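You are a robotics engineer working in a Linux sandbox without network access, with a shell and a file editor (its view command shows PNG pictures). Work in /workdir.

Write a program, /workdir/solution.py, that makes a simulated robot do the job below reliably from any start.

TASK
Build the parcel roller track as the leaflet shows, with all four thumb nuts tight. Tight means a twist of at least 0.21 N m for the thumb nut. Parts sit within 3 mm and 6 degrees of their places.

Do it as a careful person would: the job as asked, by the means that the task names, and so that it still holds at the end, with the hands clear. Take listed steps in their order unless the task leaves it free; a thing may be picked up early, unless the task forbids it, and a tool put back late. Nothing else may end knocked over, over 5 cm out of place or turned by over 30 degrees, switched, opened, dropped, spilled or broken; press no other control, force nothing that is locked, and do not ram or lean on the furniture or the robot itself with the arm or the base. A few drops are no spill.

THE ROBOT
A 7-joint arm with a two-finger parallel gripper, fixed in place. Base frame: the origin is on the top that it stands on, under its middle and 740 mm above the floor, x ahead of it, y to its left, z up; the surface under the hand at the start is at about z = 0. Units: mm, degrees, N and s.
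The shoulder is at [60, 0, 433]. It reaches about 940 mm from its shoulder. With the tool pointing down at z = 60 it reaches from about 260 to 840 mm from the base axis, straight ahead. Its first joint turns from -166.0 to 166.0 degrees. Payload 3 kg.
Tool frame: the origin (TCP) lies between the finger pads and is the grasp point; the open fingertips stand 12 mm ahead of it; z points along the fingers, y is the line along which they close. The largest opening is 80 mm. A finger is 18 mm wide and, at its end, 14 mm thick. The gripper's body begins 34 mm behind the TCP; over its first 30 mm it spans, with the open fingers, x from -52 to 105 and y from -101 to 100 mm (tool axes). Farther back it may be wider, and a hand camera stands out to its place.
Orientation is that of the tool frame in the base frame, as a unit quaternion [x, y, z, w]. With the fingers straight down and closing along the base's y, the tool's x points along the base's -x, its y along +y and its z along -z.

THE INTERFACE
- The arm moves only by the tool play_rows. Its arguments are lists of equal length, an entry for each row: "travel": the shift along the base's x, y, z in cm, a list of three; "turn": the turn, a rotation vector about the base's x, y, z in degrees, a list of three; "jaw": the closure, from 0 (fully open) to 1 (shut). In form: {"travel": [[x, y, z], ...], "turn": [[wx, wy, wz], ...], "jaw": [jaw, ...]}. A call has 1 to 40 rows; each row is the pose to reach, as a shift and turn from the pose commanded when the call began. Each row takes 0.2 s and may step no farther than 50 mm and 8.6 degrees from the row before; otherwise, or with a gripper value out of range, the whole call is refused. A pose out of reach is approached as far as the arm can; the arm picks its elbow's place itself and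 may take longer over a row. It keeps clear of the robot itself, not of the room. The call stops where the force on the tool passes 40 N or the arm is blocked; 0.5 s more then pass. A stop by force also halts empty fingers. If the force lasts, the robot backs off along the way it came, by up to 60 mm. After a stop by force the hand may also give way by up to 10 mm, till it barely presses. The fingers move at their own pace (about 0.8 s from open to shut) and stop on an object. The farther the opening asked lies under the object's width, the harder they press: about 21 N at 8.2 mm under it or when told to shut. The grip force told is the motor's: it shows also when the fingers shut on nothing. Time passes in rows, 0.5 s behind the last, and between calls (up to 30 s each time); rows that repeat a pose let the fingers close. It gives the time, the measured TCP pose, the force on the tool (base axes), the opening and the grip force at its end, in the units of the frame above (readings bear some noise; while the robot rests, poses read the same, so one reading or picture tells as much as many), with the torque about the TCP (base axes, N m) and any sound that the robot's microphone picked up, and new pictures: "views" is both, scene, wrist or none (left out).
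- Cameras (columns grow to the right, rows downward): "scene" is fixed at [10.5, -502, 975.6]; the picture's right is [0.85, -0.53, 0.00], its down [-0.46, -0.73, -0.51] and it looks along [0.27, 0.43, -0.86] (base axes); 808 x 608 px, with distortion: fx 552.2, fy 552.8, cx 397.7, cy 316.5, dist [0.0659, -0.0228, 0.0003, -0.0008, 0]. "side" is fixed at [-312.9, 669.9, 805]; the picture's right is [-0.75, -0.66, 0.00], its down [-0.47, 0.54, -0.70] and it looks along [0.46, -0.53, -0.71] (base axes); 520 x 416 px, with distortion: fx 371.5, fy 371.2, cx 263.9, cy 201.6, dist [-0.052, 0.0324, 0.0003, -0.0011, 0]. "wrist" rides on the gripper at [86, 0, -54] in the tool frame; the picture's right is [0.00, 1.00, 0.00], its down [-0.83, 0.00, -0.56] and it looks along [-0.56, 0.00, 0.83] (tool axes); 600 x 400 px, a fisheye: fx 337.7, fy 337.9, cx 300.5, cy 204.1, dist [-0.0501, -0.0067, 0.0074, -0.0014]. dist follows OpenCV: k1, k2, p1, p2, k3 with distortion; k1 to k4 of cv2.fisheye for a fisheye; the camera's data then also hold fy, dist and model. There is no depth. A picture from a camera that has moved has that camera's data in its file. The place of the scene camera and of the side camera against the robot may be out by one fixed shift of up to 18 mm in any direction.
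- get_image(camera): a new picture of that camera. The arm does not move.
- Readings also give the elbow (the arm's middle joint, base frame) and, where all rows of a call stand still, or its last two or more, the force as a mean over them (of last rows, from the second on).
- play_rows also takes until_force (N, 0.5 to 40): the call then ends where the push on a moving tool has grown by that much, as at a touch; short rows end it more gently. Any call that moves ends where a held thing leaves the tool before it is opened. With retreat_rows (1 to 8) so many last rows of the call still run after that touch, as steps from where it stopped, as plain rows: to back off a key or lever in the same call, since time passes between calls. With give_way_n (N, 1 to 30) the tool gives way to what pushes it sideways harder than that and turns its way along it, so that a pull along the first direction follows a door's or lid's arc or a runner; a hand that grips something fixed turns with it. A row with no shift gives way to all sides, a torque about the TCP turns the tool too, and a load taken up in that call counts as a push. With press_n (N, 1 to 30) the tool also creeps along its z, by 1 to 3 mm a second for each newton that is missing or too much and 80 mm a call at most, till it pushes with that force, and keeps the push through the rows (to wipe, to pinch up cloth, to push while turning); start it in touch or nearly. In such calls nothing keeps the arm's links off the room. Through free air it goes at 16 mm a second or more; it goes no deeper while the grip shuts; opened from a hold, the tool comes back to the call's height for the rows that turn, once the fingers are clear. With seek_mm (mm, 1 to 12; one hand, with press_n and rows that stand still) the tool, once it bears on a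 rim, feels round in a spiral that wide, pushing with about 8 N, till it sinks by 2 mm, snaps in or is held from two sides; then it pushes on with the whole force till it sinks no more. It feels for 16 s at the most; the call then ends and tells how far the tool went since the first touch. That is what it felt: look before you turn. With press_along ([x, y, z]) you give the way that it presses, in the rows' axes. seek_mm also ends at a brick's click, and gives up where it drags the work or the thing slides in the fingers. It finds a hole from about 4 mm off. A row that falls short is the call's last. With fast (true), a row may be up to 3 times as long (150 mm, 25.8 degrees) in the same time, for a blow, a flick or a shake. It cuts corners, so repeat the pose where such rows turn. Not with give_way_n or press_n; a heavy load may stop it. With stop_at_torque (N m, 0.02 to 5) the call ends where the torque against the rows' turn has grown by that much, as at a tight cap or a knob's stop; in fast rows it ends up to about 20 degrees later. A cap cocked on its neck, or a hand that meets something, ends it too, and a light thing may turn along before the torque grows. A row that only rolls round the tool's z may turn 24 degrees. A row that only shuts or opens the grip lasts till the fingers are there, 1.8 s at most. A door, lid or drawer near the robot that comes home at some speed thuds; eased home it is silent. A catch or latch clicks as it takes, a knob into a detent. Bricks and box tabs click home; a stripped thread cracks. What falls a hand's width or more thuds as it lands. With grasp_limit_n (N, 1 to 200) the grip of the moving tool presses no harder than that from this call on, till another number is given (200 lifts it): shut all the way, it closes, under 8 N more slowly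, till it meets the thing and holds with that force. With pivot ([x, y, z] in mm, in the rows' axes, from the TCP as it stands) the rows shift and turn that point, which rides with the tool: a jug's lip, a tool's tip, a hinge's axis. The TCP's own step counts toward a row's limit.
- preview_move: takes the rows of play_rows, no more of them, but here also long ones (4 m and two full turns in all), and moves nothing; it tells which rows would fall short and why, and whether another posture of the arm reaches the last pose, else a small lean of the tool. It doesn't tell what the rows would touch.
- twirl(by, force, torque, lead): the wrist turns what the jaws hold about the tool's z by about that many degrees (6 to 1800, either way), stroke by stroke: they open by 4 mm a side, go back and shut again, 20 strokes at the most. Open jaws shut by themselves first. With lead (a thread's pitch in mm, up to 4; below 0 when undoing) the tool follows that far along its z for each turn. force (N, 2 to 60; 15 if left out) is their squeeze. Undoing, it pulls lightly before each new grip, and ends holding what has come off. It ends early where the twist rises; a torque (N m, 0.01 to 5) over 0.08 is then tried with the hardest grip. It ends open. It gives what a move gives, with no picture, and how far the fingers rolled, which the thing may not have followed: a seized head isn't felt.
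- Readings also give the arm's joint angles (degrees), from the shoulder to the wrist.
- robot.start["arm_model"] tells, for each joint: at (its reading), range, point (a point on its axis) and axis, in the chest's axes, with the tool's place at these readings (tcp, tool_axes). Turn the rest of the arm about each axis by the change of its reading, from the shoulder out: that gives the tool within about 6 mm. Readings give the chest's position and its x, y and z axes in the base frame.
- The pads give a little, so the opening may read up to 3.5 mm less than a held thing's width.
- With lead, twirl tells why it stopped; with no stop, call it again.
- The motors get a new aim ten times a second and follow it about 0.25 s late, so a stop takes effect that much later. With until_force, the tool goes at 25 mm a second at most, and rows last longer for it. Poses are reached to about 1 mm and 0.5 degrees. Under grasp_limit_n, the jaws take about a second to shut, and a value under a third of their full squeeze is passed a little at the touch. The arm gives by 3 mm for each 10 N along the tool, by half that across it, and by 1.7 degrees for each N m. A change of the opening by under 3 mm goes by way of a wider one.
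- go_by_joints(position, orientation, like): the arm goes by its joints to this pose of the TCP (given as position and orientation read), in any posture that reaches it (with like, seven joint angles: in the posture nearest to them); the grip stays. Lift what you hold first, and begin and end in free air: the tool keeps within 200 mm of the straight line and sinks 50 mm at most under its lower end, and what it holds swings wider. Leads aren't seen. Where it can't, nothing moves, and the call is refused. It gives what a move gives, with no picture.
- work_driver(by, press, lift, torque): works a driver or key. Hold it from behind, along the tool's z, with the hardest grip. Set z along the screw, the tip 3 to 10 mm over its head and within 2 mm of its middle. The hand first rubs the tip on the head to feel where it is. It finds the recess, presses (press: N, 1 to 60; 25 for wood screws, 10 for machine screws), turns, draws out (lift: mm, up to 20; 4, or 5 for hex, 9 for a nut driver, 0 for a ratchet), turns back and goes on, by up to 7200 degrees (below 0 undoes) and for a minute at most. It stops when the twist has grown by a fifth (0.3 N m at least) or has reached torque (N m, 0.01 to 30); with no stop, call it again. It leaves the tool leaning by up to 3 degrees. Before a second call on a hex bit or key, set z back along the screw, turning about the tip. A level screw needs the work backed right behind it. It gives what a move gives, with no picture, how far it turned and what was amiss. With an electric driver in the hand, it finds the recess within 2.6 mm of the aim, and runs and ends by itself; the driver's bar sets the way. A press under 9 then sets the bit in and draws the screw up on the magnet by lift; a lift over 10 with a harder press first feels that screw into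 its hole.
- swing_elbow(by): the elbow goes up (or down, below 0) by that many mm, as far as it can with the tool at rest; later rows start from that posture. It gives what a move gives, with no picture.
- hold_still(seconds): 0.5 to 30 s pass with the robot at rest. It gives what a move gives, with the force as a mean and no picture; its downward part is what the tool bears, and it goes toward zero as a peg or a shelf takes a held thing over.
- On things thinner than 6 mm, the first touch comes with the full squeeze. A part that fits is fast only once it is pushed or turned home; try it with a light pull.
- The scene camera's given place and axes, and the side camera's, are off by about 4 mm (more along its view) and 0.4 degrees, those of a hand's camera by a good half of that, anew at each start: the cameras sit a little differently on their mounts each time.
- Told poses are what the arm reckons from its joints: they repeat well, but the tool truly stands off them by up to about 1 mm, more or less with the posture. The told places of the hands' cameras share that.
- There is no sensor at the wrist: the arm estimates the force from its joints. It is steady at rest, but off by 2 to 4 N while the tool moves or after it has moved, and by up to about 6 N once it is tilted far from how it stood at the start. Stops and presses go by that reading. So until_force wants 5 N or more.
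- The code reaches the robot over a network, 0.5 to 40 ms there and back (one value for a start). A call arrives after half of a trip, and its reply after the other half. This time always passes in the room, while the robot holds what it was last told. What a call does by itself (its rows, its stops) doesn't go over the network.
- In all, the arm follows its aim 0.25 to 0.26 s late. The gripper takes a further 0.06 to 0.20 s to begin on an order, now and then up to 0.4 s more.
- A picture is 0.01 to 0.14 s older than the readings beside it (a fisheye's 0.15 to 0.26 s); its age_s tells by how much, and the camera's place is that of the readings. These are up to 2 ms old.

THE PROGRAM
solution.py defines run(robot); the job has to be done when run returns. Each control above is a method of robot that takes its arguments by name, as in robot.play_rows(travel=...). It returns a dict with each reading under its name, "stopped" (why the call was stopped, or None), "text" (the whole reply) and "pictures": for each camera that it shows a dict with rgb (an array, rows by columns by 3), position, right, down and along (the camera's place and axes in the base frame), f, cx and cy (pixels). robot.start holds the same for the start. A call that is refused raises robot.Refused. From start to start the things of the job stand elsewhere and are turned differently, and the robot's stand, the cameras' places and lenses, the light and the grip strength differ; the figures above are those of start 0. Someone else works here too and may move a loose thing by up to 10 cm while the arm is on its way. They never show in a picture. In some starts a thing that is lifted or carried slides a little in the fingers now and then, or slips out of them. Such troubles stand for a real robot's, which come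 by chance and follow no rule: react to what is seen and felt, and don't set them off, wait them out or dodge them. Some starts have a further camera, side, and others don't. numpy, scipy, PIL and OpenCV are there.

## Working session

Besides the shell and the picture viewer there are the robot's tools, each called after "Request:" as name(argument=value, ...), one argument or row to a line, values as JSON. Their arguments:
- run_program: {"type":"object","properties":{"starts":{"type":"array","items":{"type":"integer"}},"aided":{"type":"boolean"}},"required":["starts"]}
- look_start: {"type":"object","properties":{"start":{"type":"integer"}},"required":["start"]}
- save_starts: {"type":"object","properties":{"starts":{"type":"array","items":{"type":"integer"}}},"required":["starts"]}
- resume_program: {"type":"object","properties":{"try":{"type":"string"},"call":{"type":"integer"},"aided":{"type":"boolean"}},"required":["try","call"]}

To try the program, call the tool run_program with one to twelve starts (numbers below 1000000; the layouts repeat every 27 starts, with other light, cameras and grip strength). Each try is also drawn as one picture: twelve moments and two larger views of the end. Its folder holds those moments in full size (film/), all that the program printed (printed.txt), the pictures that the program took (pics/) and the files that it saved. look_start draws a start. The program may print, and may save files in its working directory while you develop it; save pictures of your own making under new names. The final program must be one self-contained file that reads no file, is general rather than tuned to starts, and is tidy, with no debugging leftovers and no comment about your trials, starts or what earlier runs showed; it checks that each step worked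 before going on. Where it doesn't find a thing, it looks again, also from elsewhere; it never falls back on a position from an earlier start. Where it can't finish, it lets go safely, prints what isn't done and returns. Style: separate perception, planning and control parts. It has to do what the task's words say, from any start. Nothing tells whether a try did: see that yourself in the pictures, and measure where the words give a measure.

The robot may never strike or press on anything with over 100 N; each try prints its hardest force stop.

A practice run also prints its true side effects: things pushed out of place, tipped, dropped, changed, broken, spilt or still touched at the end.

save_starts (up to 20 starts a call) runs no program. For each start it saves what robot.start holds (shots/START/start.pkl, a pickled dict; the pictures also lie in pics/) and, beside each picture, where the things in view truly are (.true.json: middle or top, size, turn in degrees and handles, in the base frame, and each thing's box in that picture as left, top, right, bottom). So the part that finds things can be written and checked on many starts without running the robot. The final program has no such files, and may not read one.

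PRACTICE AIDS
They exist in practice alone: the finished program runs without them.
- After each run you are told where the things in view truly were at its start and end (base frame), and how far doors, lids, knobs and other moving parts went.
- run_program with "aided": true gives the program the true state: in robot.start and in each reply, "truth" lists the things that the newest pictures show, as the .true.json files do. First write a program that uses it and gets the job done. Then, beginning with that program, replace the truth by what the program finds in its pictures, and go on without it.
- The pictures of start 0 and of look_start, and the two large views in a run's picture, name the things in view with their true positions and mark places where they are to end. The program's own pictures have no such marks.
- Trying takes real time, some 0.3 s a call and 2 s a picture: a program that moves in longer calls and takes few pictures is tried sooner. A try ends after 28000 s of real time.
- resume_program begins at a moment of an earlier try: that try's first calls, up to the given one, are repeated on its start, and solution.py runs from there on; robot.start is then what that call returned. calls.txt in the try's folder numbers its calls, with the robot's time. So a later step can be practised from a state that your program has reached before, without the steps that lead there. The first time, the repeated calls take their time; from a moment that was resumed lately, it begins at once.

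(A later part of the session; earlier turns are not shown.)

```bash
cd /workdir; sed 's/; the commanded pose[^[]*/ /' runs/035_start10/printed.txt | cut -c1-150 | head -260
```

```text
survey [354.9 146.6   0.  -92.9   0.   -0. ] ['gu67', 'gu61', 'ke65', 'ke62', 'br45', 'br37', 'st56', 'st56', 'st56', 'st55', 'st55', 'en51', 'th71', 
   gauge [ 0.   0.3 -0.1] 0.54
steel roller [-140.    0.   34.]
   see [309.2 450.2  23.3  90.4  -0.3  -0. ] [ 0.   0.1 -0. ] 0.62 0.62
   pick 1 [-0.  4.  0.] 0 36 [ 62.  32.  -0. 132.   1.  16. -30.]
   see [309.4 450.3  23.3  90.3   0.1  -0. ] [ 0.2  0.1 -0.1] 0.57 0.53
   miss [-0.2  0.2  0.4]
   gap 29.4
   place 1 4 [ 42.  19.   1. 151.  -1.  10.  48.]
   held [ 0.1 -0.   0.1 -0.1  0.3 -0. ] 0.52
   frame 0.59
   wiggled to -4.7
   held [-0.2  0.  -0.3 -0.   0.4  0. ] 0.52
   ends [ 0.3 -0.9]
   gauge [-0.5  0.3  0.1] 0.57
   seat [-0.4 -0.4 -0.  -0.1 -0.   0. ] 0.58
steel roller [-56.   0.  34.]
   see [ 48.7 495.7  15.2 106.8   0.4   0. ] [-0.6  0.6 -0.3] 0.6 0.6
   pick 2 [-0.  4.  0.] 0 36 [ 92.  32.  -0. 134.   0.  14. -16.]
   see [ 48.8 495.7  15.3 107.    0.   -0. ] [ 0.2 -0.   0.1] 0.56 0.54
   miss [ 0.1 -0.1 -0.3]
   gap 29.4
   place 1 4 [ 33.  16.   0. 160.  -2.   4.  38.]
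   held [ 3.7  0.  -4.   0.   3.5  0. ] 0.41
   frame 0.56
   wiggled to -4.9
   held [-0.1  0.1  2.3  0.1 -1.8 -0. ] 0.45
   ends [0.2 5.1]
   gauge [ 0.2 -0.4 -0. ] 0.57
   place 1 4 [  34.   15.    1.  159.    7.    7. -149.]
   held [-0.5  0.   0.5  0.   0.1  0. ] 0.48
   frame 0.49
   wiggled to -4.7
   held [ 0.6 -0.1  0.6 -0.1 -1.   0. ] 0.52
   ends [-0.5  1.4]
   gauge [ 0.3  0.1 -0. ] 0.56
   seat [-0.7 -0.1 -1.3 -0.   0.4  0. ] 0.53
brake roller [28.  0. 34.]
   see [460.2 473.5  23.2  92.2   0.   -0. ] [-0.1 -0.   1. ] 0.6 0.6
   pick 4 [-0.  4.  0.] 0 36 [ 48.  42.   2. 109.  -2.  29. -41.]
   see [460.4 473.3  23.   92.4  -0.3  -0. ] [ 0.2 -0.2 -0.3] 0.51 0.46
   miss [-0.2  0.2 -0.2]
   gap 29.1
   place 2 4 [  22.   13.   -0.  168.   -0.   -1. -155.]
   held [0.2 0.  0.  0.1 0.4 0. ] 0.37
   frame 0.55
   wiggled to -4.5
   held [-0.1 -0.   0.1 -0.  -0.  -0. ] 0.35
   ends [1.  0.2]
   gauge [-0.2  0.   0.1] 0.55
   seat [ 0.2  0.5 -0.7 -0.1  0.5 -0. ] 0.52
brake roller [112.   0.  34.]
   see [549.5 463.9  14.7  92.3   0.4   0. ] [ 2.1  1.2 -4.7] 0.56 0.56
   pick 5 [ -0.   4. -12.] 12 36 [ 45.  56.   1.  82. -12.  51. -38.]
   see [549.3 463.9  14.   92.2   0.    0. ] [-0.3 -0.  -0.6] 0.51 0.48
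   miss [ 0.2 -0.3  3.9]
Setback: something was in the way of the fingers at the brake roller.
brake roller [112.   0.  34.]
   see [549.4 462.6  15.1  92.1  -0.3   0. ] [ 0.1 -1.2  1.1] 0.5 0.5
   pick 6 [22.  4.  0.] 0 36 [ 46.  52.  -1.  90.   2.  37. -48.]
   see [549.6 463.3  15.4  92.5   1.    0. ] [0.2 0.7 0.3] 0.46 0.48
   miss [0.2 0.2 1. ]
   gap 29.4
   place 3 4 [  6.  12.  -0. 168.  -1.  -1.  10.]
   held [ 0.7  0.2 -1.8 -0.5 -2.2  0. ] 0.57
   frame 0.55
   wiggled to -4.2
   held [-0.7 -0.   1.2 -0.3  1.   0. ] 0.44
   ends [3.9 0.5]
   gauge [ 0.2 -0.  -0.1] 0.55
   place 2 4 [  5.  12.   1. 168.  -0.   1.   8.]
   held [-0.5 -0.2  0.5  0.4  1.5  0. ] 0.62
   frame 0.56
   wiggled to -3.1
   stop: stopped in row 2: the force on the tool changed by as much as was asked [371.2  33.2  46.2]
   held [ 2.4  0.  -6.5  0.1 -0.7 -0. ] 0.43
   ends [-4.7 -2.7]
   gauge [-0.2 -0.1  0. ] 0.57
   seat [ 1.4 -0.7 -0.6  0.1 -0.2 -0. ] 0.58
steel roller [-98.   0.  34.]
   see [200.4 700.2  15.1   1.6   0.   -0. ] [ 0.1  0.8 -0.2] 0.67 0.67
   pick 9 [-0.  4.  0.] 0 36 [80. 57. -2. 82.  2. 42. 76.]
   see [200.2 700.3  14.8   1.5  -0.3  -0. ] [-0.2  0.1 -0.2] 0.59 0.54
   miss [-0.1  0.1 -0.6]
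   gap 29.1
   place 10 13 [ 38.  18.   0. 156.  -1.   7.  43.]
   held [-0.2  0.  -0.  -0.1  0.5 -0. ] 0.49
   frame 0.6
   held [-0.1 -0.   0.2  0.  -0.   0. ] 0.53
   ends [0.7 0.6]
   gauge [0.1 0.3 0. ] 0.6
   seat [-0.2 -0.6  0.1  0.1  0.4  0. ] 0.63
steel roller [-14.   0.  34.]
   see [408.8 438.8  23.3  91.1  -1.4  -0. ] [-0.6 -1.4  2.1] 0.66 0.66
   pick 10 [-0.  4.  0.] 1 36 [ 51.  36.   1. 123.   1.  20. -41.]
   see [409.1 439.3  23.2  90.7   0.4   0. ] [ 0.3  0.5 -0.1] 0.57 0.54
   miss [ 0.5  0.5 -0.4]
   gap 29.1
   place 11 13 [ 29.  14.  -0. 164.   1.   1.  31.]
   held [ 0.3  0.   0.1  0.  -0.4 -0. ] 0.53
   frame 0.59
   held [-0.1 -0.   0.1  0.   0.   0. ] 0.56
   ends [0.6 0.4]
   gauge [-0.1 -0.4 -0. ] 0.57
   seat [ 0.4 -0.4 -0.4  0.1  0.3  0. ] 0.58
steel roller [70.  0. 34.]
   see [111.  316.6  14.8  92.9  -0.1  -0. ] [ 0.5  0.1 -0.3] 0.6 0.6
   pick 13 [-0.  4.  0.] 0 36 [  81.   22.    0.  165.    1.   -7. -192.]
   see [110.7 316.7  15.3  92.9   0.1  -0. ] [-0.2  0.1  0.5] 0.53 0.49
   miss [ 0.  0. -0.]
   gap 29.4
   place 11 13 [  15.   12.    0.  170.    0.   -2. -162.]
   held [-0.3 -0.1  0.1  0.2  0.3  0. ] 0.52
   frame 0.54
   held [ 0.   0.   0.2  0.1 -0.2 -0. ] 0.52
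   ends [0.1 0.5]
   stop: stopped in row 1: the force on the tool passed its limit at 40 N (the readings are from after the stop); the c [350.1  76.7  56.8]
   gauge [-0.   0.3  0.1] 0.59
   seat [-0.4 -0.  -0.4  0.2  0.4  0. ] 0.56
end stop [147.   0.  55.]
   see [ 339.6  590.    23.  -179.7   -0.    -0. ] [ 5.7  0.4 -7.6] 0.48 0.48
   pick 4 [-0. 19.  0.] 0 17 [  63.   45.    1.  101.   -2.   34. -114.]
   see [ 345.2  590.1   21.2 -179.6   -0.    -0. ] [ 5.6  0.1 -1.8] 0.46 0.45
   miss [ 0.1 -0.1 -0.2]
   gap 7.6
   place 4 2 [  22.   21.  -30.  146. -147.  -19.  -35.]
   held [ 6.7 -0.1 -1.7  0.  10.9 -0. ] 0.37
   frame 0.54
   place 2 2 [  -6.    5.    6.  166.   -0.   20. -178.]
   held [ 5.  -0.1  7.  -0.  -7.1  0.2] 0.47
   frame 0.53
   place 3 2 [   3.    6.   -2.  169.    4.    9. -180.]
   held [-0.1 -0.2  0.2 -0.1 -0.2  0.2] 0.47
   frame 0.54
   wiggled to -3.3
   held [ 0.1 -0.  -4.4 -0.1  6.2  0. ] 0.49
   ends [  3.2 -11.8]
   gauge [ 0.2 -0.1 -0. ] 0.58
   seat [ 2.9 -0.3  5.  -0.2 -3.9 -0.9] 0.6
Setback: the end stop did not settle in its place.
end stop [147.   0.  55.]
   see [352.7   1.4  53.7  -3.   -3.9  -0.9] [ 1.9  2.2 -6.3] 0.63 0.63
   pick 9 [  0.  19. -24.] 20 17 [  2.  10.  -2. 158.   1.  33.   2.]
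   see [350.6  -0.9  59.1  -2.9  -3.9  -0.9] [-2.1 -2.3  5.4] 0.5 0.64
   miss [ 0.4  0.4 -0.1]
   gap 7.6
   place 1 2 [ -9.   8.   8. 159.  -0.  37.   2.]
   held [ 0.7 -0.1 -0.3 -0.1 -0.2  0.1] 0.62
   frame 0.49
   wiggled to -5.1
   held [-0.1  0.   0.3 -0.   0.2 -0.1] 0.7
   ends [0.6 0. ]
   gauge [-0.1  0.1  0. ] 0.62
   seat [-0.7 -1.1 -0.9  0.1 -0.3 -0.9] 0.62
keeper bar [  0. -78.  42.]
   see [375.8 -92.4  19.1  -0.3  -0.5   4.8] [ 1.1  0.1 -1.9] 0.73 0.81
   pick 19 [ 65.   4. -12.] 12 28 [-16.  25.   2. 144.   2.  23. -17.]
   see [375.8 -92.4  18.7  -0.2  -0.3   5.6] [-0.   0.  -0.4] 0.72 0.71
   stop: stopped in row 10: the force on the tool changed by as much as was asked [444.1 -94.5  38.2]
   miss [ 0.1 -0.  15.6]
Setback: something was in the way of the fingers at the keeper bar.
keeper bar [  0. -78.  42.]
   see [375.8 -92.3  18.9  -0.3  -0.1  10.3] [0.  0.2 0.2] 0.7 0.79
   pick 18 [-0.   6.5  0. ] 10 28 [-51.  22.  25. 162.  -1.   3. -26.]
   see [375.8 -92.2  18.6  -0.2   0.1  10.9] [-0.   0.  -0.3] 0.68 0.63
   stop: stopped in row 11: the force on the tool changed by as much as was asked [375.2 -97.   38.9]
   miss [-0.7  0.9 14.3]
Setback: something was in the way of the fingers at the keeper bar.
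keeper bar [  0. -78.  42.]
   see [375.8 -92.1  18.5  -0.4  -0.7  12.1] [ 0.   0.1 -0.1] 0.67 0.82
   pick 14 [-0.  4.  0.] 12 28 [-55.  24.  28. 161.  -2.   3. -28.]
   see [375.8 -92.2  18.7  -0.3  -0.5  11.9] [-0.  -0.1  0.2] 0.66 0.65
   stop: stopped in row 13: the force on the tool changed by as much as was asked [376.  -93.3  24. ]
   miss [ 0.3 -0.   1.4]
   gap 18.2
Setback: the keeper bar slipped out of the fingers.
   search [(array([376.5, -89. ,  19.2, 179.5,  -0.4,   2.2]), 0.67)]
keeper bar [  0. -78.  42.]
   see [376.5 -88.9  19.9 179.5  -0.3  -2. ] [-0.   0.2  0.7] 0.72 0.58
   pick 15 [ 65.   4. -12.] 12 28 [-13.  25.  -0. 144.  -2.  23. -11.]
   see [376.5 -89.   20.3 179.5  -0.5  -3.2] [ 0.  -0.1  0.3] 0.71 0.71
   miss [ 0.2 -0.8 -0.1]
   gap 18.2
   place 2 22 [ 39.  15.   1. 161. -37.  15. -10.]
   held [-0.   0.1 -1.  -0.   0.1 -0. ] 0.66
   frame 0.62
   wiggled to -4.7
   wiggled to -4.4
   held [ 0.   0.1 -0.1 -0.1  0.1 -0. ] 0.71
   ends [ 0.3 -1. ]
   gauge [ 0.2 -0.1 -0.1] 0.6
   seat [ 0.6  0.2 -0.4  0.2  0.  -1.2] 0.64
keeper bar [ 0. 78. 42.]
   see [ 368.4 -132.3   20.4    1.1   -0.1   -1.6] [-0.3  0.1  0. ] 0.63 0.67
   pick 4 [-0.  4.  0.] 2 28 [-17.  21.   0. 162.  22.  -4. -40.]
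   see [ 368.  -132.4   20.4    1.1    0.3   -2.8] [-0.4 -0.1 -0. ] 0.64 0.69
   miss [ 0.1 -0.2 -0.4]
   gap 18.2
   place 1 22 [ 20.  21.   0. 153.  -2.   6. -65.]
   held [-0.   0.  -0.9 -0.  -0.3  0. ] 0.68
   frame 0.51
   wiggled to -4.4
   wiggled to -5.0
   held [ 0.   0.  -0.4  0.   0.3  0. ] 0.84
   ends [ 0.6 -1.5]
   gauge [-0.4  0.   0. ] 0.56
   seat [-0.9 -0.3 -0.3  0.1 -0.1  1.2] 0.68
spacer [-172.  -78.   54.]
   see [ 303.  -294.1   18.4   -0.     0.    -0. ] [ 1.1 -1.   0.1] 0.69 0.69
   pick 1 [ 0. 11.  0.] 0 27 [-51.  22.   0. 156.  -1.   3. -50.]
   see [ 302.9 -293.9   17.7   -0.     0.    -0. ] [-0.1  0.2 -0.7] 0.68 0.69
   miss [ 0.1 -0.2  0.4]
   gap 16.2
   place 0 2 [ 55.  17.   0. 155.  -0.   8.  88.]
   held [-0.4 -0.   0.6 -0.   0.2 -0. ] 0.71
   frame 0.53
   wiggled to -5.2
   wiggled to -4.4
   held [-0.1  0.   0.   0.   0.1 -0. ] 0.6
   ends [-0.2 -0.2]
   gauge [ 0.1 -0.3 -0. ] 0.55
   seat [-0.1  0.9 -0.1 -0.   0.  -0. ] 0.55
spacer [-172.   78.   54.]
   see [ 352.9 -295.    18.7   -0.     0.    -0. ] [-0.3 -0.2  0.5] 0.72 0.72
   pick 1 [ 0. 11.  0.] 0 27 [-45.  24.  -0. 150.   0.   6. -46.]
   see [ 352.9 -294.8   18.3   -0.     0.    -0. ] [ 0.   0.3 -0.5] 0.72 0.72
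   miss [ 0.  -0.1 -0.6]
   gap 17.1
   place 0 2 [ 39.  26.   0. 137.  -0.  17.  92.]
   held [-0.3  0.  -0.3 -0.   0.2  0. ] 0.63
   frame 0.52
   wiggled to -4.2
   wiggled to -5.6
   held [ 0.  -0.  -0.  -0.   0.2  0. ] 0.5
   ends [0.3 0.3]
   gauge [ 0.2 -0.  -0. ] 0.55
   seat [-0.2 -0.2  0.2 -0.  -0.  -0. ] 0.56
spacer [172. -78.  54.]
   see [ 416.  -400.4   10.3   -0.     0.    -0. ] [0.7 0.8 1.9] 0.66 0.66
   pick 4 [ 0. 11.  0.] 0 27 [-50.  35.   1. 127.  -2.  19. -47.]
   see [ 416.  -400.2    9.9   -0.     0.    -0. ] [ 0.   0.2 -0.4] 0.66 0.65
   miss [-0.1 -0.3  0.2]
   gap 16.2
   place 4 2 [ -2.  15.  13. 163. 132.  -5.  31.]
   held [-0.3 -0.  -0.9 -0.  -0.2  0. ] 0.56
   frame 0.27
   wiggled to -5.7
   wiggled to -4.2
   held [-0.  -0.   0.   0.   0.1 -0. ] 0.5
   ends [-0.8 -0.8]
   gauge [-0.2  0.  -0.1] 0.57
   seat [-0.1  0.5  0.4  0.   0.  -0. ] 0.53
spacer [172.  78.  54.]
   see [ 165.1 -295.4   10.5   -0.     0.    -0. ] [ 0.4 -0.4 -0.3] 0.68 0.68
   pick 3 [ 0. 11.  0.] 0 27 [ -70.   21.   -0.  166.   -1.   -7. -110.]
   see [ 165.5 -295.7   10.1   -0.     0.    -0. ] [ 0.3 -0.3 -0.3] 0.58 0.55
   miss [ 0.1 -0.  -0.2]
   gap 17.1
   place 1 2 [ -5.  15.   0. 160.  -1.   5.  90.]
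   held [ 0.2 -0.   0.2 -0.   0.1 -0. ] 0.62
```

View /workdir/runs/035_start10/film.png

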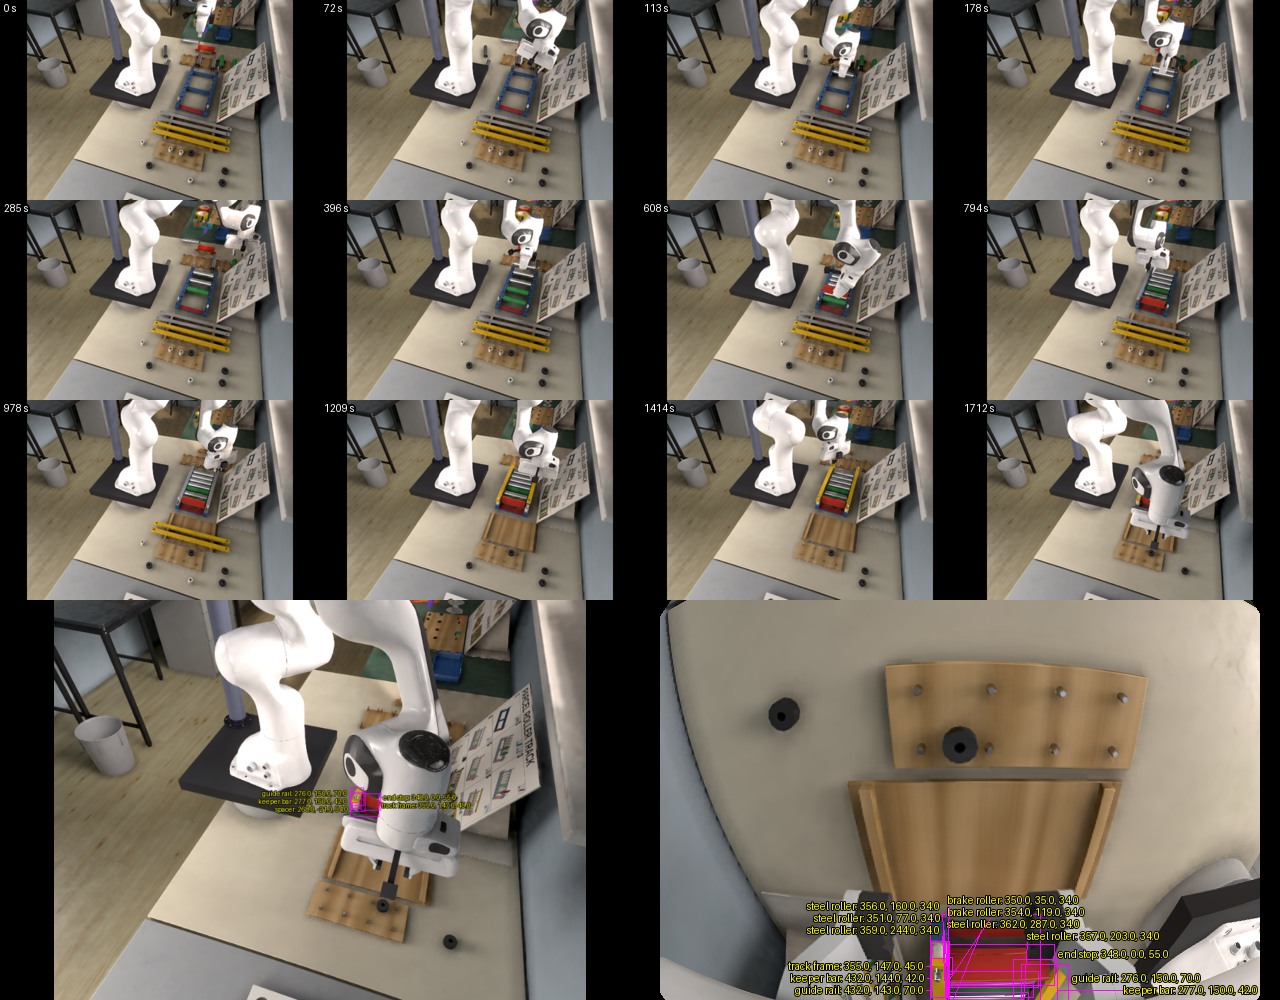

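```bash
cd /workdir/dev; wc -l src/*.py; cat src/00_head.py src/10_geometry.py src/20_models.py src/25_scene.py
```

```text
   20 src/00_head.py
  212 src/10_geometry.py
  220 src/20_models.py
   88 src/25_scene.py
  231 src/30_views.py
   67 src/35_charts.py
   74 src/40_room.py
  145 src/45_parts.py
  127 src/50_kinematics.py
  129 src/55_paths.py
   68 src/58_lookouts.py
  284 src/60_plans.py
  109 src/70_arm.py
  118 src/75_scout.py
  286 src/80_builder.py
 2178 total
"""Builds the parcel roller track: rollers, end stop, keeper bars, spacers, guide rails, nuts.

The file has five parts: geometry, the parts' models, perception, planning and control.
Lengths are in mm, angles in degrees, and poses are 4 x 4 matrices in the robot's base frame.
"""
import copy
import heapq
import itertools
from dataclasses import dataclass, field, replace

import cv2
import numpy as np
from scipy import ndimage, spatial
from scipy.spatial.transform import Rotation


class Trouble(Exception):
    """A step did not work out; the message says why."""


# ======================================================================================
# Geometry
# ======================================================================================

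def pose(at=(0, 0, 0), yaw=0.0, pitch=0.0, roll=0.0):
    matrix = np.eye(4)
    matrix[:3, :3] = Rotation.from_euler("ZYX", [yaw, pitch, roll], degrees=True).as_matrix()
    matrix[:3, 3] = at
    return matrix


DOWN = pose(pitch=180)


def twist(vectors):
    """The poses of shifts (first three numbers) and rotation vectors (last three)."""
    vectors = np.asarray(vectors, float)
    matrices = np.tile(np.eye(4), (*vectors.shape[:-1], 1, 1))
    matrices[..., :3, :3] = Rotation.from_rotvec(vectors[..., 3:], degrees=True).as_matrix()
    matrices[..., :3, 3] = vectors[..., :3]
    return matrices


def rotation_vector(matrix):
    return Rotation.from_matrix(matrix[:3, :3]).as_rotvec(degrees=True)


def inverse(matrix):
    return np.linalg.inv(matrix)


def apply(matrix, points):
    return np.asarray(points, float) @ matrix[:3, :3].T + matrix[:3, 3]


def shifted(matrix, by):
    moved = matrix.copy()
    moved[:3, 3] += by
    return moved


def raised(matrix, height):
    return shifted(matrix, (0, 0, height))


def heading(vector):
    return float(np.degrees(np.arctan2(vector[1], vector[0])))


def wrapped(angle, period=360.0):
    return (angle + period / 2) % period - period / 2


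def length(vectors):
    return np.linalg.norm(vectors, axis=-1)


def unit(vectors):
    return vectors / np.maximum(length(vectors), 1e-9)[..., None]


def apart(first, second):
    """The horizontal distance of two poses."""
    return float(length(first[:2, 3] - second[:2, 3]))


def line_samples(start, end, step):
    """Points along a straight edge, and the edge's direction at each of them."""
    count = max(1, int(length(end - start) / step))
    share = (np.arange(count)[:, None] + 0.5) / count
    return start + share * (end - start), np.tile(unit(end - start), (count, 1))


def slab_span(start, direction, half):
    """The stretch of the rays start + t * direction that lies within +-half."""
    direction = np.where(np.abs(direction) < 1e-9, 1e-9, direction)
    first, second = (-half - start) / direction, (half - start) / direction
    return np.minimum(first, second), np.maximum(first, second)


class Solid:
    """A convex body; subclasses describe it in its own axes."""

    def __init__(self, frame, half):
        self.frame, self.half = frame, np.asarray(half, float)
        self.to_local = inverse(frame)

    def moved(self, matrix):
        return type(self)(matrix @ self.frame, self.half)

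    def grown(self, by):
        return type(self)(self.frame, self.half + by)

    def distance(self, points):
        excess = self.excess(apply(self.to_local, points))
        return length(np.maximum(excess, 0)) + np.minimum(excess.max(axis=-1), 0)

    def hides(self, eye, points):
        """Which of the points lie behind the body as seen from the eye."""
        start = apply(self.to_local, eye)
        direction = apply(self.to_local, points) - start
        enter, leave = self.span(start, direction)
        return np.minimum(leave, 1.0) - np.maximum(enter, 0.0) > 0.3 / length(direction)

    def edges(self, eye, step):
        """Points and directions on the edges that face the eye."""
        pieces = self.local_edges(apply(self.to_local, eye), step)
        if not pieces:
            return np.zeros((0, 3)), np.zeros((0, 3))
        points, directions = (np.vstack(column) for column in zip(*pieces))
        return apply(self.frame, points), directions @ self.frame[:3, :3].T


class Box(Solid):
    @classmethod
    def spanning(cls, x, y, z):
        limits = np.array([x, y, z], float)
        return cls(pose(limits.mean(axis=1)), np.ptp(limits, axis=1) / 2)

    def excess(self, points):
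        return np.abs(points) - self.half

    def span(self, start, direction):
        enter, leave = slab_span(start, direction, self.half)
        return enter.max(axis=-1), leave.min(axis=-1)

    def local_edges(self, eye, step):
        pieces = []
        for axis, signs in itertools.product(range(3), itertools.product((-1, 1), repeat=2)):
            across = [other for other in range(3) if other != axis]
            if (eye[across] * signs > self.half[across]).any():
                start, end = -self.half, self.half.copy()
                start[across] = end[across] = self.half[across] * signs
                pieces.append(line_samples(start, end, max(step, self.half[axis] / 30)))
        return pieces


class Rod(Solid):
    """A cylinder along its z; half holds the radius twice, then half the length."""

    @classmethod
    def upright(cls, radius, z, at=(0, 0)):
        return cls(pose((*at, np.mean(z))), (radius, radius, np.ptp(z) / 2))

    @classmethod
    def along_x(cls, radius, x):
        return cls(pose((np.mean(x), 0, 0), pitch=90), (radius, radius, np.ptp(x) / 2))

    def excess(self, points):
        return np.stack([length(points[..., :2]) - self.half[0],
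                         np.abs(points[..., 2]) - self.half[2]], axis=-1)

    def span(self, start, direction):
        square = np.maximum((direction[..., :2] ** 2).sum(axis=-1), 1e-9)
        middle = -(direction[..., :2] @ start[:2]) / square
        spread = middle ** 2 - (start[:2] @ start[:2] - self.half[0] ** 2) / square
        spread = np.sqrt(np.maximum(spread, 0))
        enter, leave = slab_span(start[2], direction[..., 2], self.half[2])
        return np.maximum(enter, middle - spread), np.minimum(leave, middle + spread)

    def rim(self, side, step):
        count = max(12, int(2 * np.pi * self.half[0] / step))
        angle = np.arange(count) * 2 * np.pi / count
        cos, sin = np.cos(angle), np.sin(angle)
        return (np.c_[cos, sin, np.full(count, side)] * self.half,
                np.c_[-sin, cos, np.zeros(count)])

    def local_edges(self, eye, step):
        radius, pieces = self.half[0], []
        for side in (-1, 1):
            points, directions = self.rim(side, step)
            seen = (eye[2] * side > self.half[2]) | (points[:, :2] @ eye[:2] > radius ** 2)
            pieces.append((points[seen], directions[seen]))
            if length(eye[:2]) > 1.5 * radius:
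                angle = np.arctan2(eye[1], eye[0]) + side * np.arccos(radius / length(eye[:2]))
                foot = np.array([np.cos(angle), np.sin(angle), -1]) * self.half
                pieces.append(line_samples(foot, foot * (1, 1, -1), max(step, self.half[2] / 10)))
        return pieces


class Bore(Rod):
    """A through hole: it shows its near rim and neither hides nor blocks anything."""

    def distance(self, points):
        return np.full(np.shape(points)[:-1], np.inf)

    def hides(self, eye, points):
        return np.zeros(len(points), bool)

    def local_edges(self, eye, step):
        return [self.rim(np.sign(eye[2]), step)] if abs(eye[2]) > self.half[2] else []


def placed(solids, matrix):
    return [solid.moved(matrix) for solid in solids]


def hidden(solids, eye, points):
    mask = np.zeros(len(points), bool)
    for solid in solids:
        mask |= solid.hides(eye, points)
    return mask


def gap(solids, centres, radii):
    """The least distance of spheres (last but one axis) from the solids."""
    least = np.full(np.shape(centres)[:-2], np.inf)
    for solid in solids:
        least = np.minimum(least, (solid.distance(centres) - radii).min(axis=-1))
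    return least


# ======================================================================================
# The parts in their own axes: x runs along a part, and the fingers close along its y
# ======================================================================================

def ramp(value, low, high):
    return np.clip((value - low) / (high - low), 0, 1)


def excess_of(colours, weights):
    """A colour difference, relative to the colour's brightness."""
    return colours @ np.array(weights, np.float32) / (colours.max(axis=-1) + 12)


def blue(colours):
    return ramp(excess_of(colours, (-1, 0, 1)), 0.2, 0.36)


def green(colours):
    return ramp(np.minimum(excess_of(colours, (-1, 1, 0)), excess_of(colours, (0, 1, -1))),
                0.10, 0.25)


def red(colours):
    return ramp(excess_of(colours, (1, -1, 0)), 0.36, 0.48)


def yellow(colours):
    return ramp(excess_of(colours, (0, 1, -1)), 0.32, 0.48)


def grey(colours):
    """Bare metal and white plastic are cooler in colour than the table and the wooden racks."""
    return ramp(excess_of(colours, (-1, 0, 1)), -0.24, 0.02) * (1 - blue(colours)) * (1 - green(colours))


def lightness(colours):
    """How much lighter each pixel is than its surroundings."""
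    levels = np.log(colours.max(axis=-1) + 8)
    return 2.5 * (levels - cv2.blur(levels, (31, 31)))


def darkness(colours):
    return -lightness(colours)


@dataclass(eq=False)
class Model:
    """A part's solids and the colour to look for; lines are edges that no solid accounts for."""
    name: str
    solids: list
    tint: object = None
    step: float = 3.0
    lines: list = field(default_factory=list)

    def edges(self, eye):
        pieces = [solid.edges(eye, self.step) for solid in self.solids]
        pieces += [line_samples(*np.array(line, float), self.step) for line in self.lines]
        points, directions = (np.vstack(column) for column in zip(*pieces))
        seen = ~hidden([solid.grown(-0.05) for solid in self.solids], eye, points)
        return points[seen], directions[seen]


@dataclass(eq=False)
class Stance:
    """A way for a part to lie.

    It has the range of the middle's height, half the size from above, the turn from the part's
    upright pose, and how far it may roll and pitch from that.
    """
    heights: tuple
    outline: tuple
    turn: np.ndarray = field(default_factory=pose)
    sway: tuple = (0, 0)

    @property
    def is_round(self):
        return self.outline[0] == self.outline[1]


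@dataclass(eq=False)
class Kind(Model):
    """A kind of loose part, how it is told from its surroundings and how it may be gripped.

    half is half its size, and sure is the edge support that leaves no doubt of a find. The grip
    lies one of the rises above its middle and one of the slides along it, and leans by a pitch.
    Each of the twins is a pose in which it looks the same, and each of the skews is a turn that
    the closing fingers can give it. Let go at a slant of up to righting, it falls upright.
    """
    look: object = None
    sure: float = 0.0
    half: tuple = ()
    stances: tuple = ()
    rises: tuple = ()
    slides: tuple = (0,)
    pitches: tuple = (0, 12, -12, 24, -24, 36, 45)
    twins: tuple = (pose(), pose(yaw=180))
    skews: tuple = ()
    righting: float = 0.0

    @property
    def width(self):
        return 2 * self.half[1]

    @property
    def is_ring(self):
        return self.half[0] == self.half[1]

    @property
    def is_bar(self):
        return self.half[0] > 100

    @property
    def is_roller(self):
        return self.half[1] == self.half[2]

    @property
    def skin(self):
        """Points at which the part shows its own colour from any side."""
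        if self.is_ring:
            return Rod(pose(), np.multiply(self.half, (0.75, 0.75, 1))).rim(1, 9)[0]
        return np.outer(np.linspace(-0.75, 0.75, 12), (self.half[0], 0, 0))

    @property
    def ends(self):
        return np.outer((-1, 1), (0 if self.is_ring else self.half[0] - 13, 0, 0))


def roller(name, tint):
    solids = [Rod.along_x(15, (-63, 63)), Rod.along_x(14.6, (-64.5, 64.5)),
              Rod.along_x(3.8, (66, 77.6)), Rod.along_x(3.8, (-77.6, -66))]
    stances = [Stance(heights, (64, 15), sway=(0, pitch))
               for heights, pitch in (((15, 27), 4), ((22, 42), 16), ((42, 68), 16))]
    return Kind(name, solids, tint, 2.0, look=tint or grey, sure=0.37, half=(78, 15, 15),
                stances=stances, rises=(4, 7.5), slides=(0, 22, -22, 43, -43),
                righting=9,
                twins=[pose(yaw=yaw, roll=roll) for yaw in (0, 180) for roll in range(-36, 37, 6)],
                skews=[pose(yaw=yaw) for yaw in (-15, 15, -28, 28, -40, 40)])


def bar(name, thickness, tint):
    z = (-thickness / 2, thickness / 2)
    solids = [Box.spanning((-185, 185), (-9.5, 9.5), z), Bore.upright(4.7, z, (172, 0)),
              Bore.upright(4.7, z, (-172, 0))]
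    stances = [Stance((z[1], z[1] + 20), (185, 9.5), sway=(2, 2)),
               Stance((9, 27), (185, 8), pose(roll=90), (35, 2)),
               Stance((22, 62), (185, 9.5), sway=(8, 8))]
    return Kind(name, solids, tint, 1.2, look=tint or grey, sure=0.47, half=(185, 9.5, z[1]),
                stances=stances, rises=(4, 6.5), slides=(0, 22, -22, 45, -45, 65, -65), pitches=(0, 12, -12),
                skews=[pose(roll=roll) for roll in (-5, 5, -10, 10)], righting=45)


def ring(name, solids, bore, **traits):
    """A part that goes over a stud; the first of its solids is the widest and the uppermost."""
    radius, top = solids[0].half[0], solids[0].frame[2, 3] + solids[0].half[2]
    stances = [Stance((top, top + 9), (radius, radius)),
               Stance((top, top + 9), (radius, radius), sway=(30, 30)),
               Stance((radius - 1, radius + 9), (top, radius), pose(pitch=90), (0, 8)),
               Stance((20, 62), (radius, radius), sway=(20, 20)),
               Stance((20, 62), (top, radius), pose(pitch=90), (0, 8))]
    return Kind(name, solids + [Bore.upright(bore, (-top, top))], None, 1.5,
                half=(radius, radius, top), stances=stances, pitches=(0, 15, -15, 28, 38, 47, -38, -47),
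                twins=[pose(yaw=yaw) for yaw in range(0, 360, 20)], righting=27, **traits)


STEEL_ROLLER = roller("steel roller", None)
BRAKE_ROLLER = roller("brake roller", green)
END_STOP = Kind("end stop", [Box.spanning((-62, 62), (-4, 4), (-25, 25)),
                             Box.spanning((62, 78), (-4, 4), (-25, -16)),
                             Box.spanning((-78, -62), (-4, 4), (-25, -16))],
                red, 2.5, look=red, sure=0.3, half=(78, 4, 25), stances=[Stance((25, 38), (64, 9))],
                rises=(19,), slides=(0, 20, -20, 40, -40),
                skews=[pose(roll=roll) for roll in (-6, 6, -12, 12, -18, 18)])
KEEPER_BAR = bar("keeper bar", 4, None)
GUIDE_RAIL = bar("guide rail", 12, yellow)
SPACER = ring("spacer", [Rod.upright(9, (-10, 10))], 4.4,
              look=lightness, sure=0.43, rises=(11,))
THUMB_NUT = ring("thumb nut", [Rod.upright(13.8, (-3.5, 7.5)), Rod.upright(8, (-7.5, -3.5))], 4.1,
                 look=darkness, sure=0.52, rises=(10.5,))
KINDS = [GUIDE_RAIL, KEEPER_BAR, BRAKE_ROLLER, STEEL_ROLLER, END_STOP, THUMB_NUT, SPACER]

RAIL_TOP, STUD_TOP = 40.0, 90.0
STUDS = list(itertools.product((-172, 172), (-78, 78)))
NOTCHES = [-140 + 42 * index for index in range(7)] + [147]


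def frame_model():
    """The frame: x points to its red end."""
    solids = [Box.spanning((-185, 185), y, (4, RAIL_TOP)) for y in ((-88, -68), (68, 88))]
    solids += [Box.spanning((x - 15, x + 15), (-68, 68), (4, 11.5)) for x in (-165, 0, 165)]
    solids += [Rod.upright(3.95, (RAIL_TOP, STUD_TOP), stud) for stud in STUDS]
    lines = [((x + lip, 68.5 * side, RAIL_TOP), (x + lip, 79 * side, RAIL_TOP))
             for x, lip, side in itertools.product(NOTCHES, (-6.4, 6.4), (-1, 1))]
    return Model("frame", solids, None, 3.0, lines)


FRAME = frame_model()


def finger_solids(opening):
    """The fingers in the tool's axes, a little oversize."""
    solids = []
    for side in (-1, 1):
        inner = side * opening / 2
        solids.append(Box.spanning((-10, 10), sorted((inner - side * 0.5, inner + side * 15)), (-9, 12)))
        solids.append(Box.spanning((-12, 12), sorted((inner + side * 2, inner + side * 30)), (-45, -7)))
    return solids


def finger_lines(side):
    """The edges of one open finger that the hand camera sees."""
    lines = [((9, 49.3, -5), (9, 49.3, 8)), ((9, 54.26, -5), (9, 54.26, 8)),
             ((9, 41, 9.09), (9, 52.5, 9.09)), ((7, 48.04, -6), (-7, 48.04, -6)),
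             ((-8.28, 41, -6), (-8.28, 47.5, -6))]
    return list(np.array(lines) * (1, side, 1))


OPEN_FINGERS = Model("fingers", [], None, 0.5, finger_lines(-1) + finger_lines(1))
FINGER_WHITE = [(9, y, z) for y in (-51.8, 51.8) for z in range(-4, 8, 2)]


def outline(*corners):
    return list(zip(corners, corners[1:] + corners[:1]))


TABLE_HALF = (399, 599)
TABLE = Model("table", [], None, 12.0, outline(*[
    (x * TABLE_HALF[0], y * TABLE_HALF[1], 0) for x, y in ((-1, -1), (1, -1), (1, 1), (-1, 1))]))
LEAFLET = Model("leaflet", [], None, 8.0,
                outline((0, -210, 0), (148.5, -210, 257.2), (148.5, 210, 257.2), (0, 210, 0)))

# In the table's axes, x towards the wall: wall, window sill and what the next tables carry.
FURNITURE = [Box.spanning((400, 900), (-2000, 2000), (-500, 2000)),
             Box.spanning((338, 400), (-2000, 2000), (296, 350)),
             Box.spanning((-400, 400), (680, 2000), (0, 100)),
             Box.spanning((-400, 400), (-2000, -680), (0, 100))]
LEAFLET_BOARD = Box(pose((76, 0, 128), pitch=30), (4, 212, 151))
GROUND = Box.spanning((-2000, 2000), (-2000, 2000), (-500, 0))
FRAME_BLOCK = Box.spanning((-187, 187), (-93, 93), (0, STUD_TOP))
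RED_CROSSBAR = Box.spanning((130, 200), (-68, 68), (0, 75))


@dataclass(eq=False)
class Part:
    """A part at a pose; stance and support tell how it was last seen."""
    model: Kind
    where: np.ndarray
    stance: Stance = None
    support: float = 0.0

    @property
    def solids(self):
        return placed(self.model.solids, self.where)

    def offset_from(self, where):
        """How far its ends are from where they would be at another pose."""
        return float(length(apply(self.where, self.model.ends) - apply(where, self.model.ends)).max())


def solids_of(parts):
    return [solid for part in parts for solid in part.solids]


@dataclass
class Room:
    table: np.ndarray
    leaflet: np.ndarray

    @property
    def furniture(self):
        solids = placed(FURNITURE, self.table) + [LEAFLET_BOARD.moved(self.leaflet)]
        return [solid.grown(2) for solid in solids]

    @property
    def cover(self):
        """What hides the table from the camera."""
        return OWN_BASE + self.furniture[1:2] + self.furniture[-1:]


@dataclass
class Scene:
    """What is known of the workplace.

    The built parts are kept in the frame's axes, felt holds the spots where a finger met
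    something, and bare holds points of the table that no rack is near.
    """
    room: Room
    frame: np.ndarray
    bare: np.ndarray = None
    loose: list = field(default_factory=list)
    built: list = field(default_factory=list)
    felt: list = field(default_factory=list)

    def work(self):
        """The solids of the frame and of all that has been built on it."""
        return placed(FRAME.solids + solids_of(self.built), self.frame)

    def things(self, without=None):
        return self.work() + solids_of(part for part in self.loose if part is not without)

    def obstacles(self, without=None):
        return [GROUND] + self.room.furniture + self.felt + self.things(without)

    def airspace(self, floor=58):
        """The generous bounds that the arm stays outside of; floor is the height of the clutter."""
        tall = [part.solids[0] for part in self.loose if part.where[2, 3] + part.model.half[2] > floor + 20]
        return [GROUND.grown(floor), FRAME_BLOCK.moved(self.frame)] + self.room.furniture + tall
```

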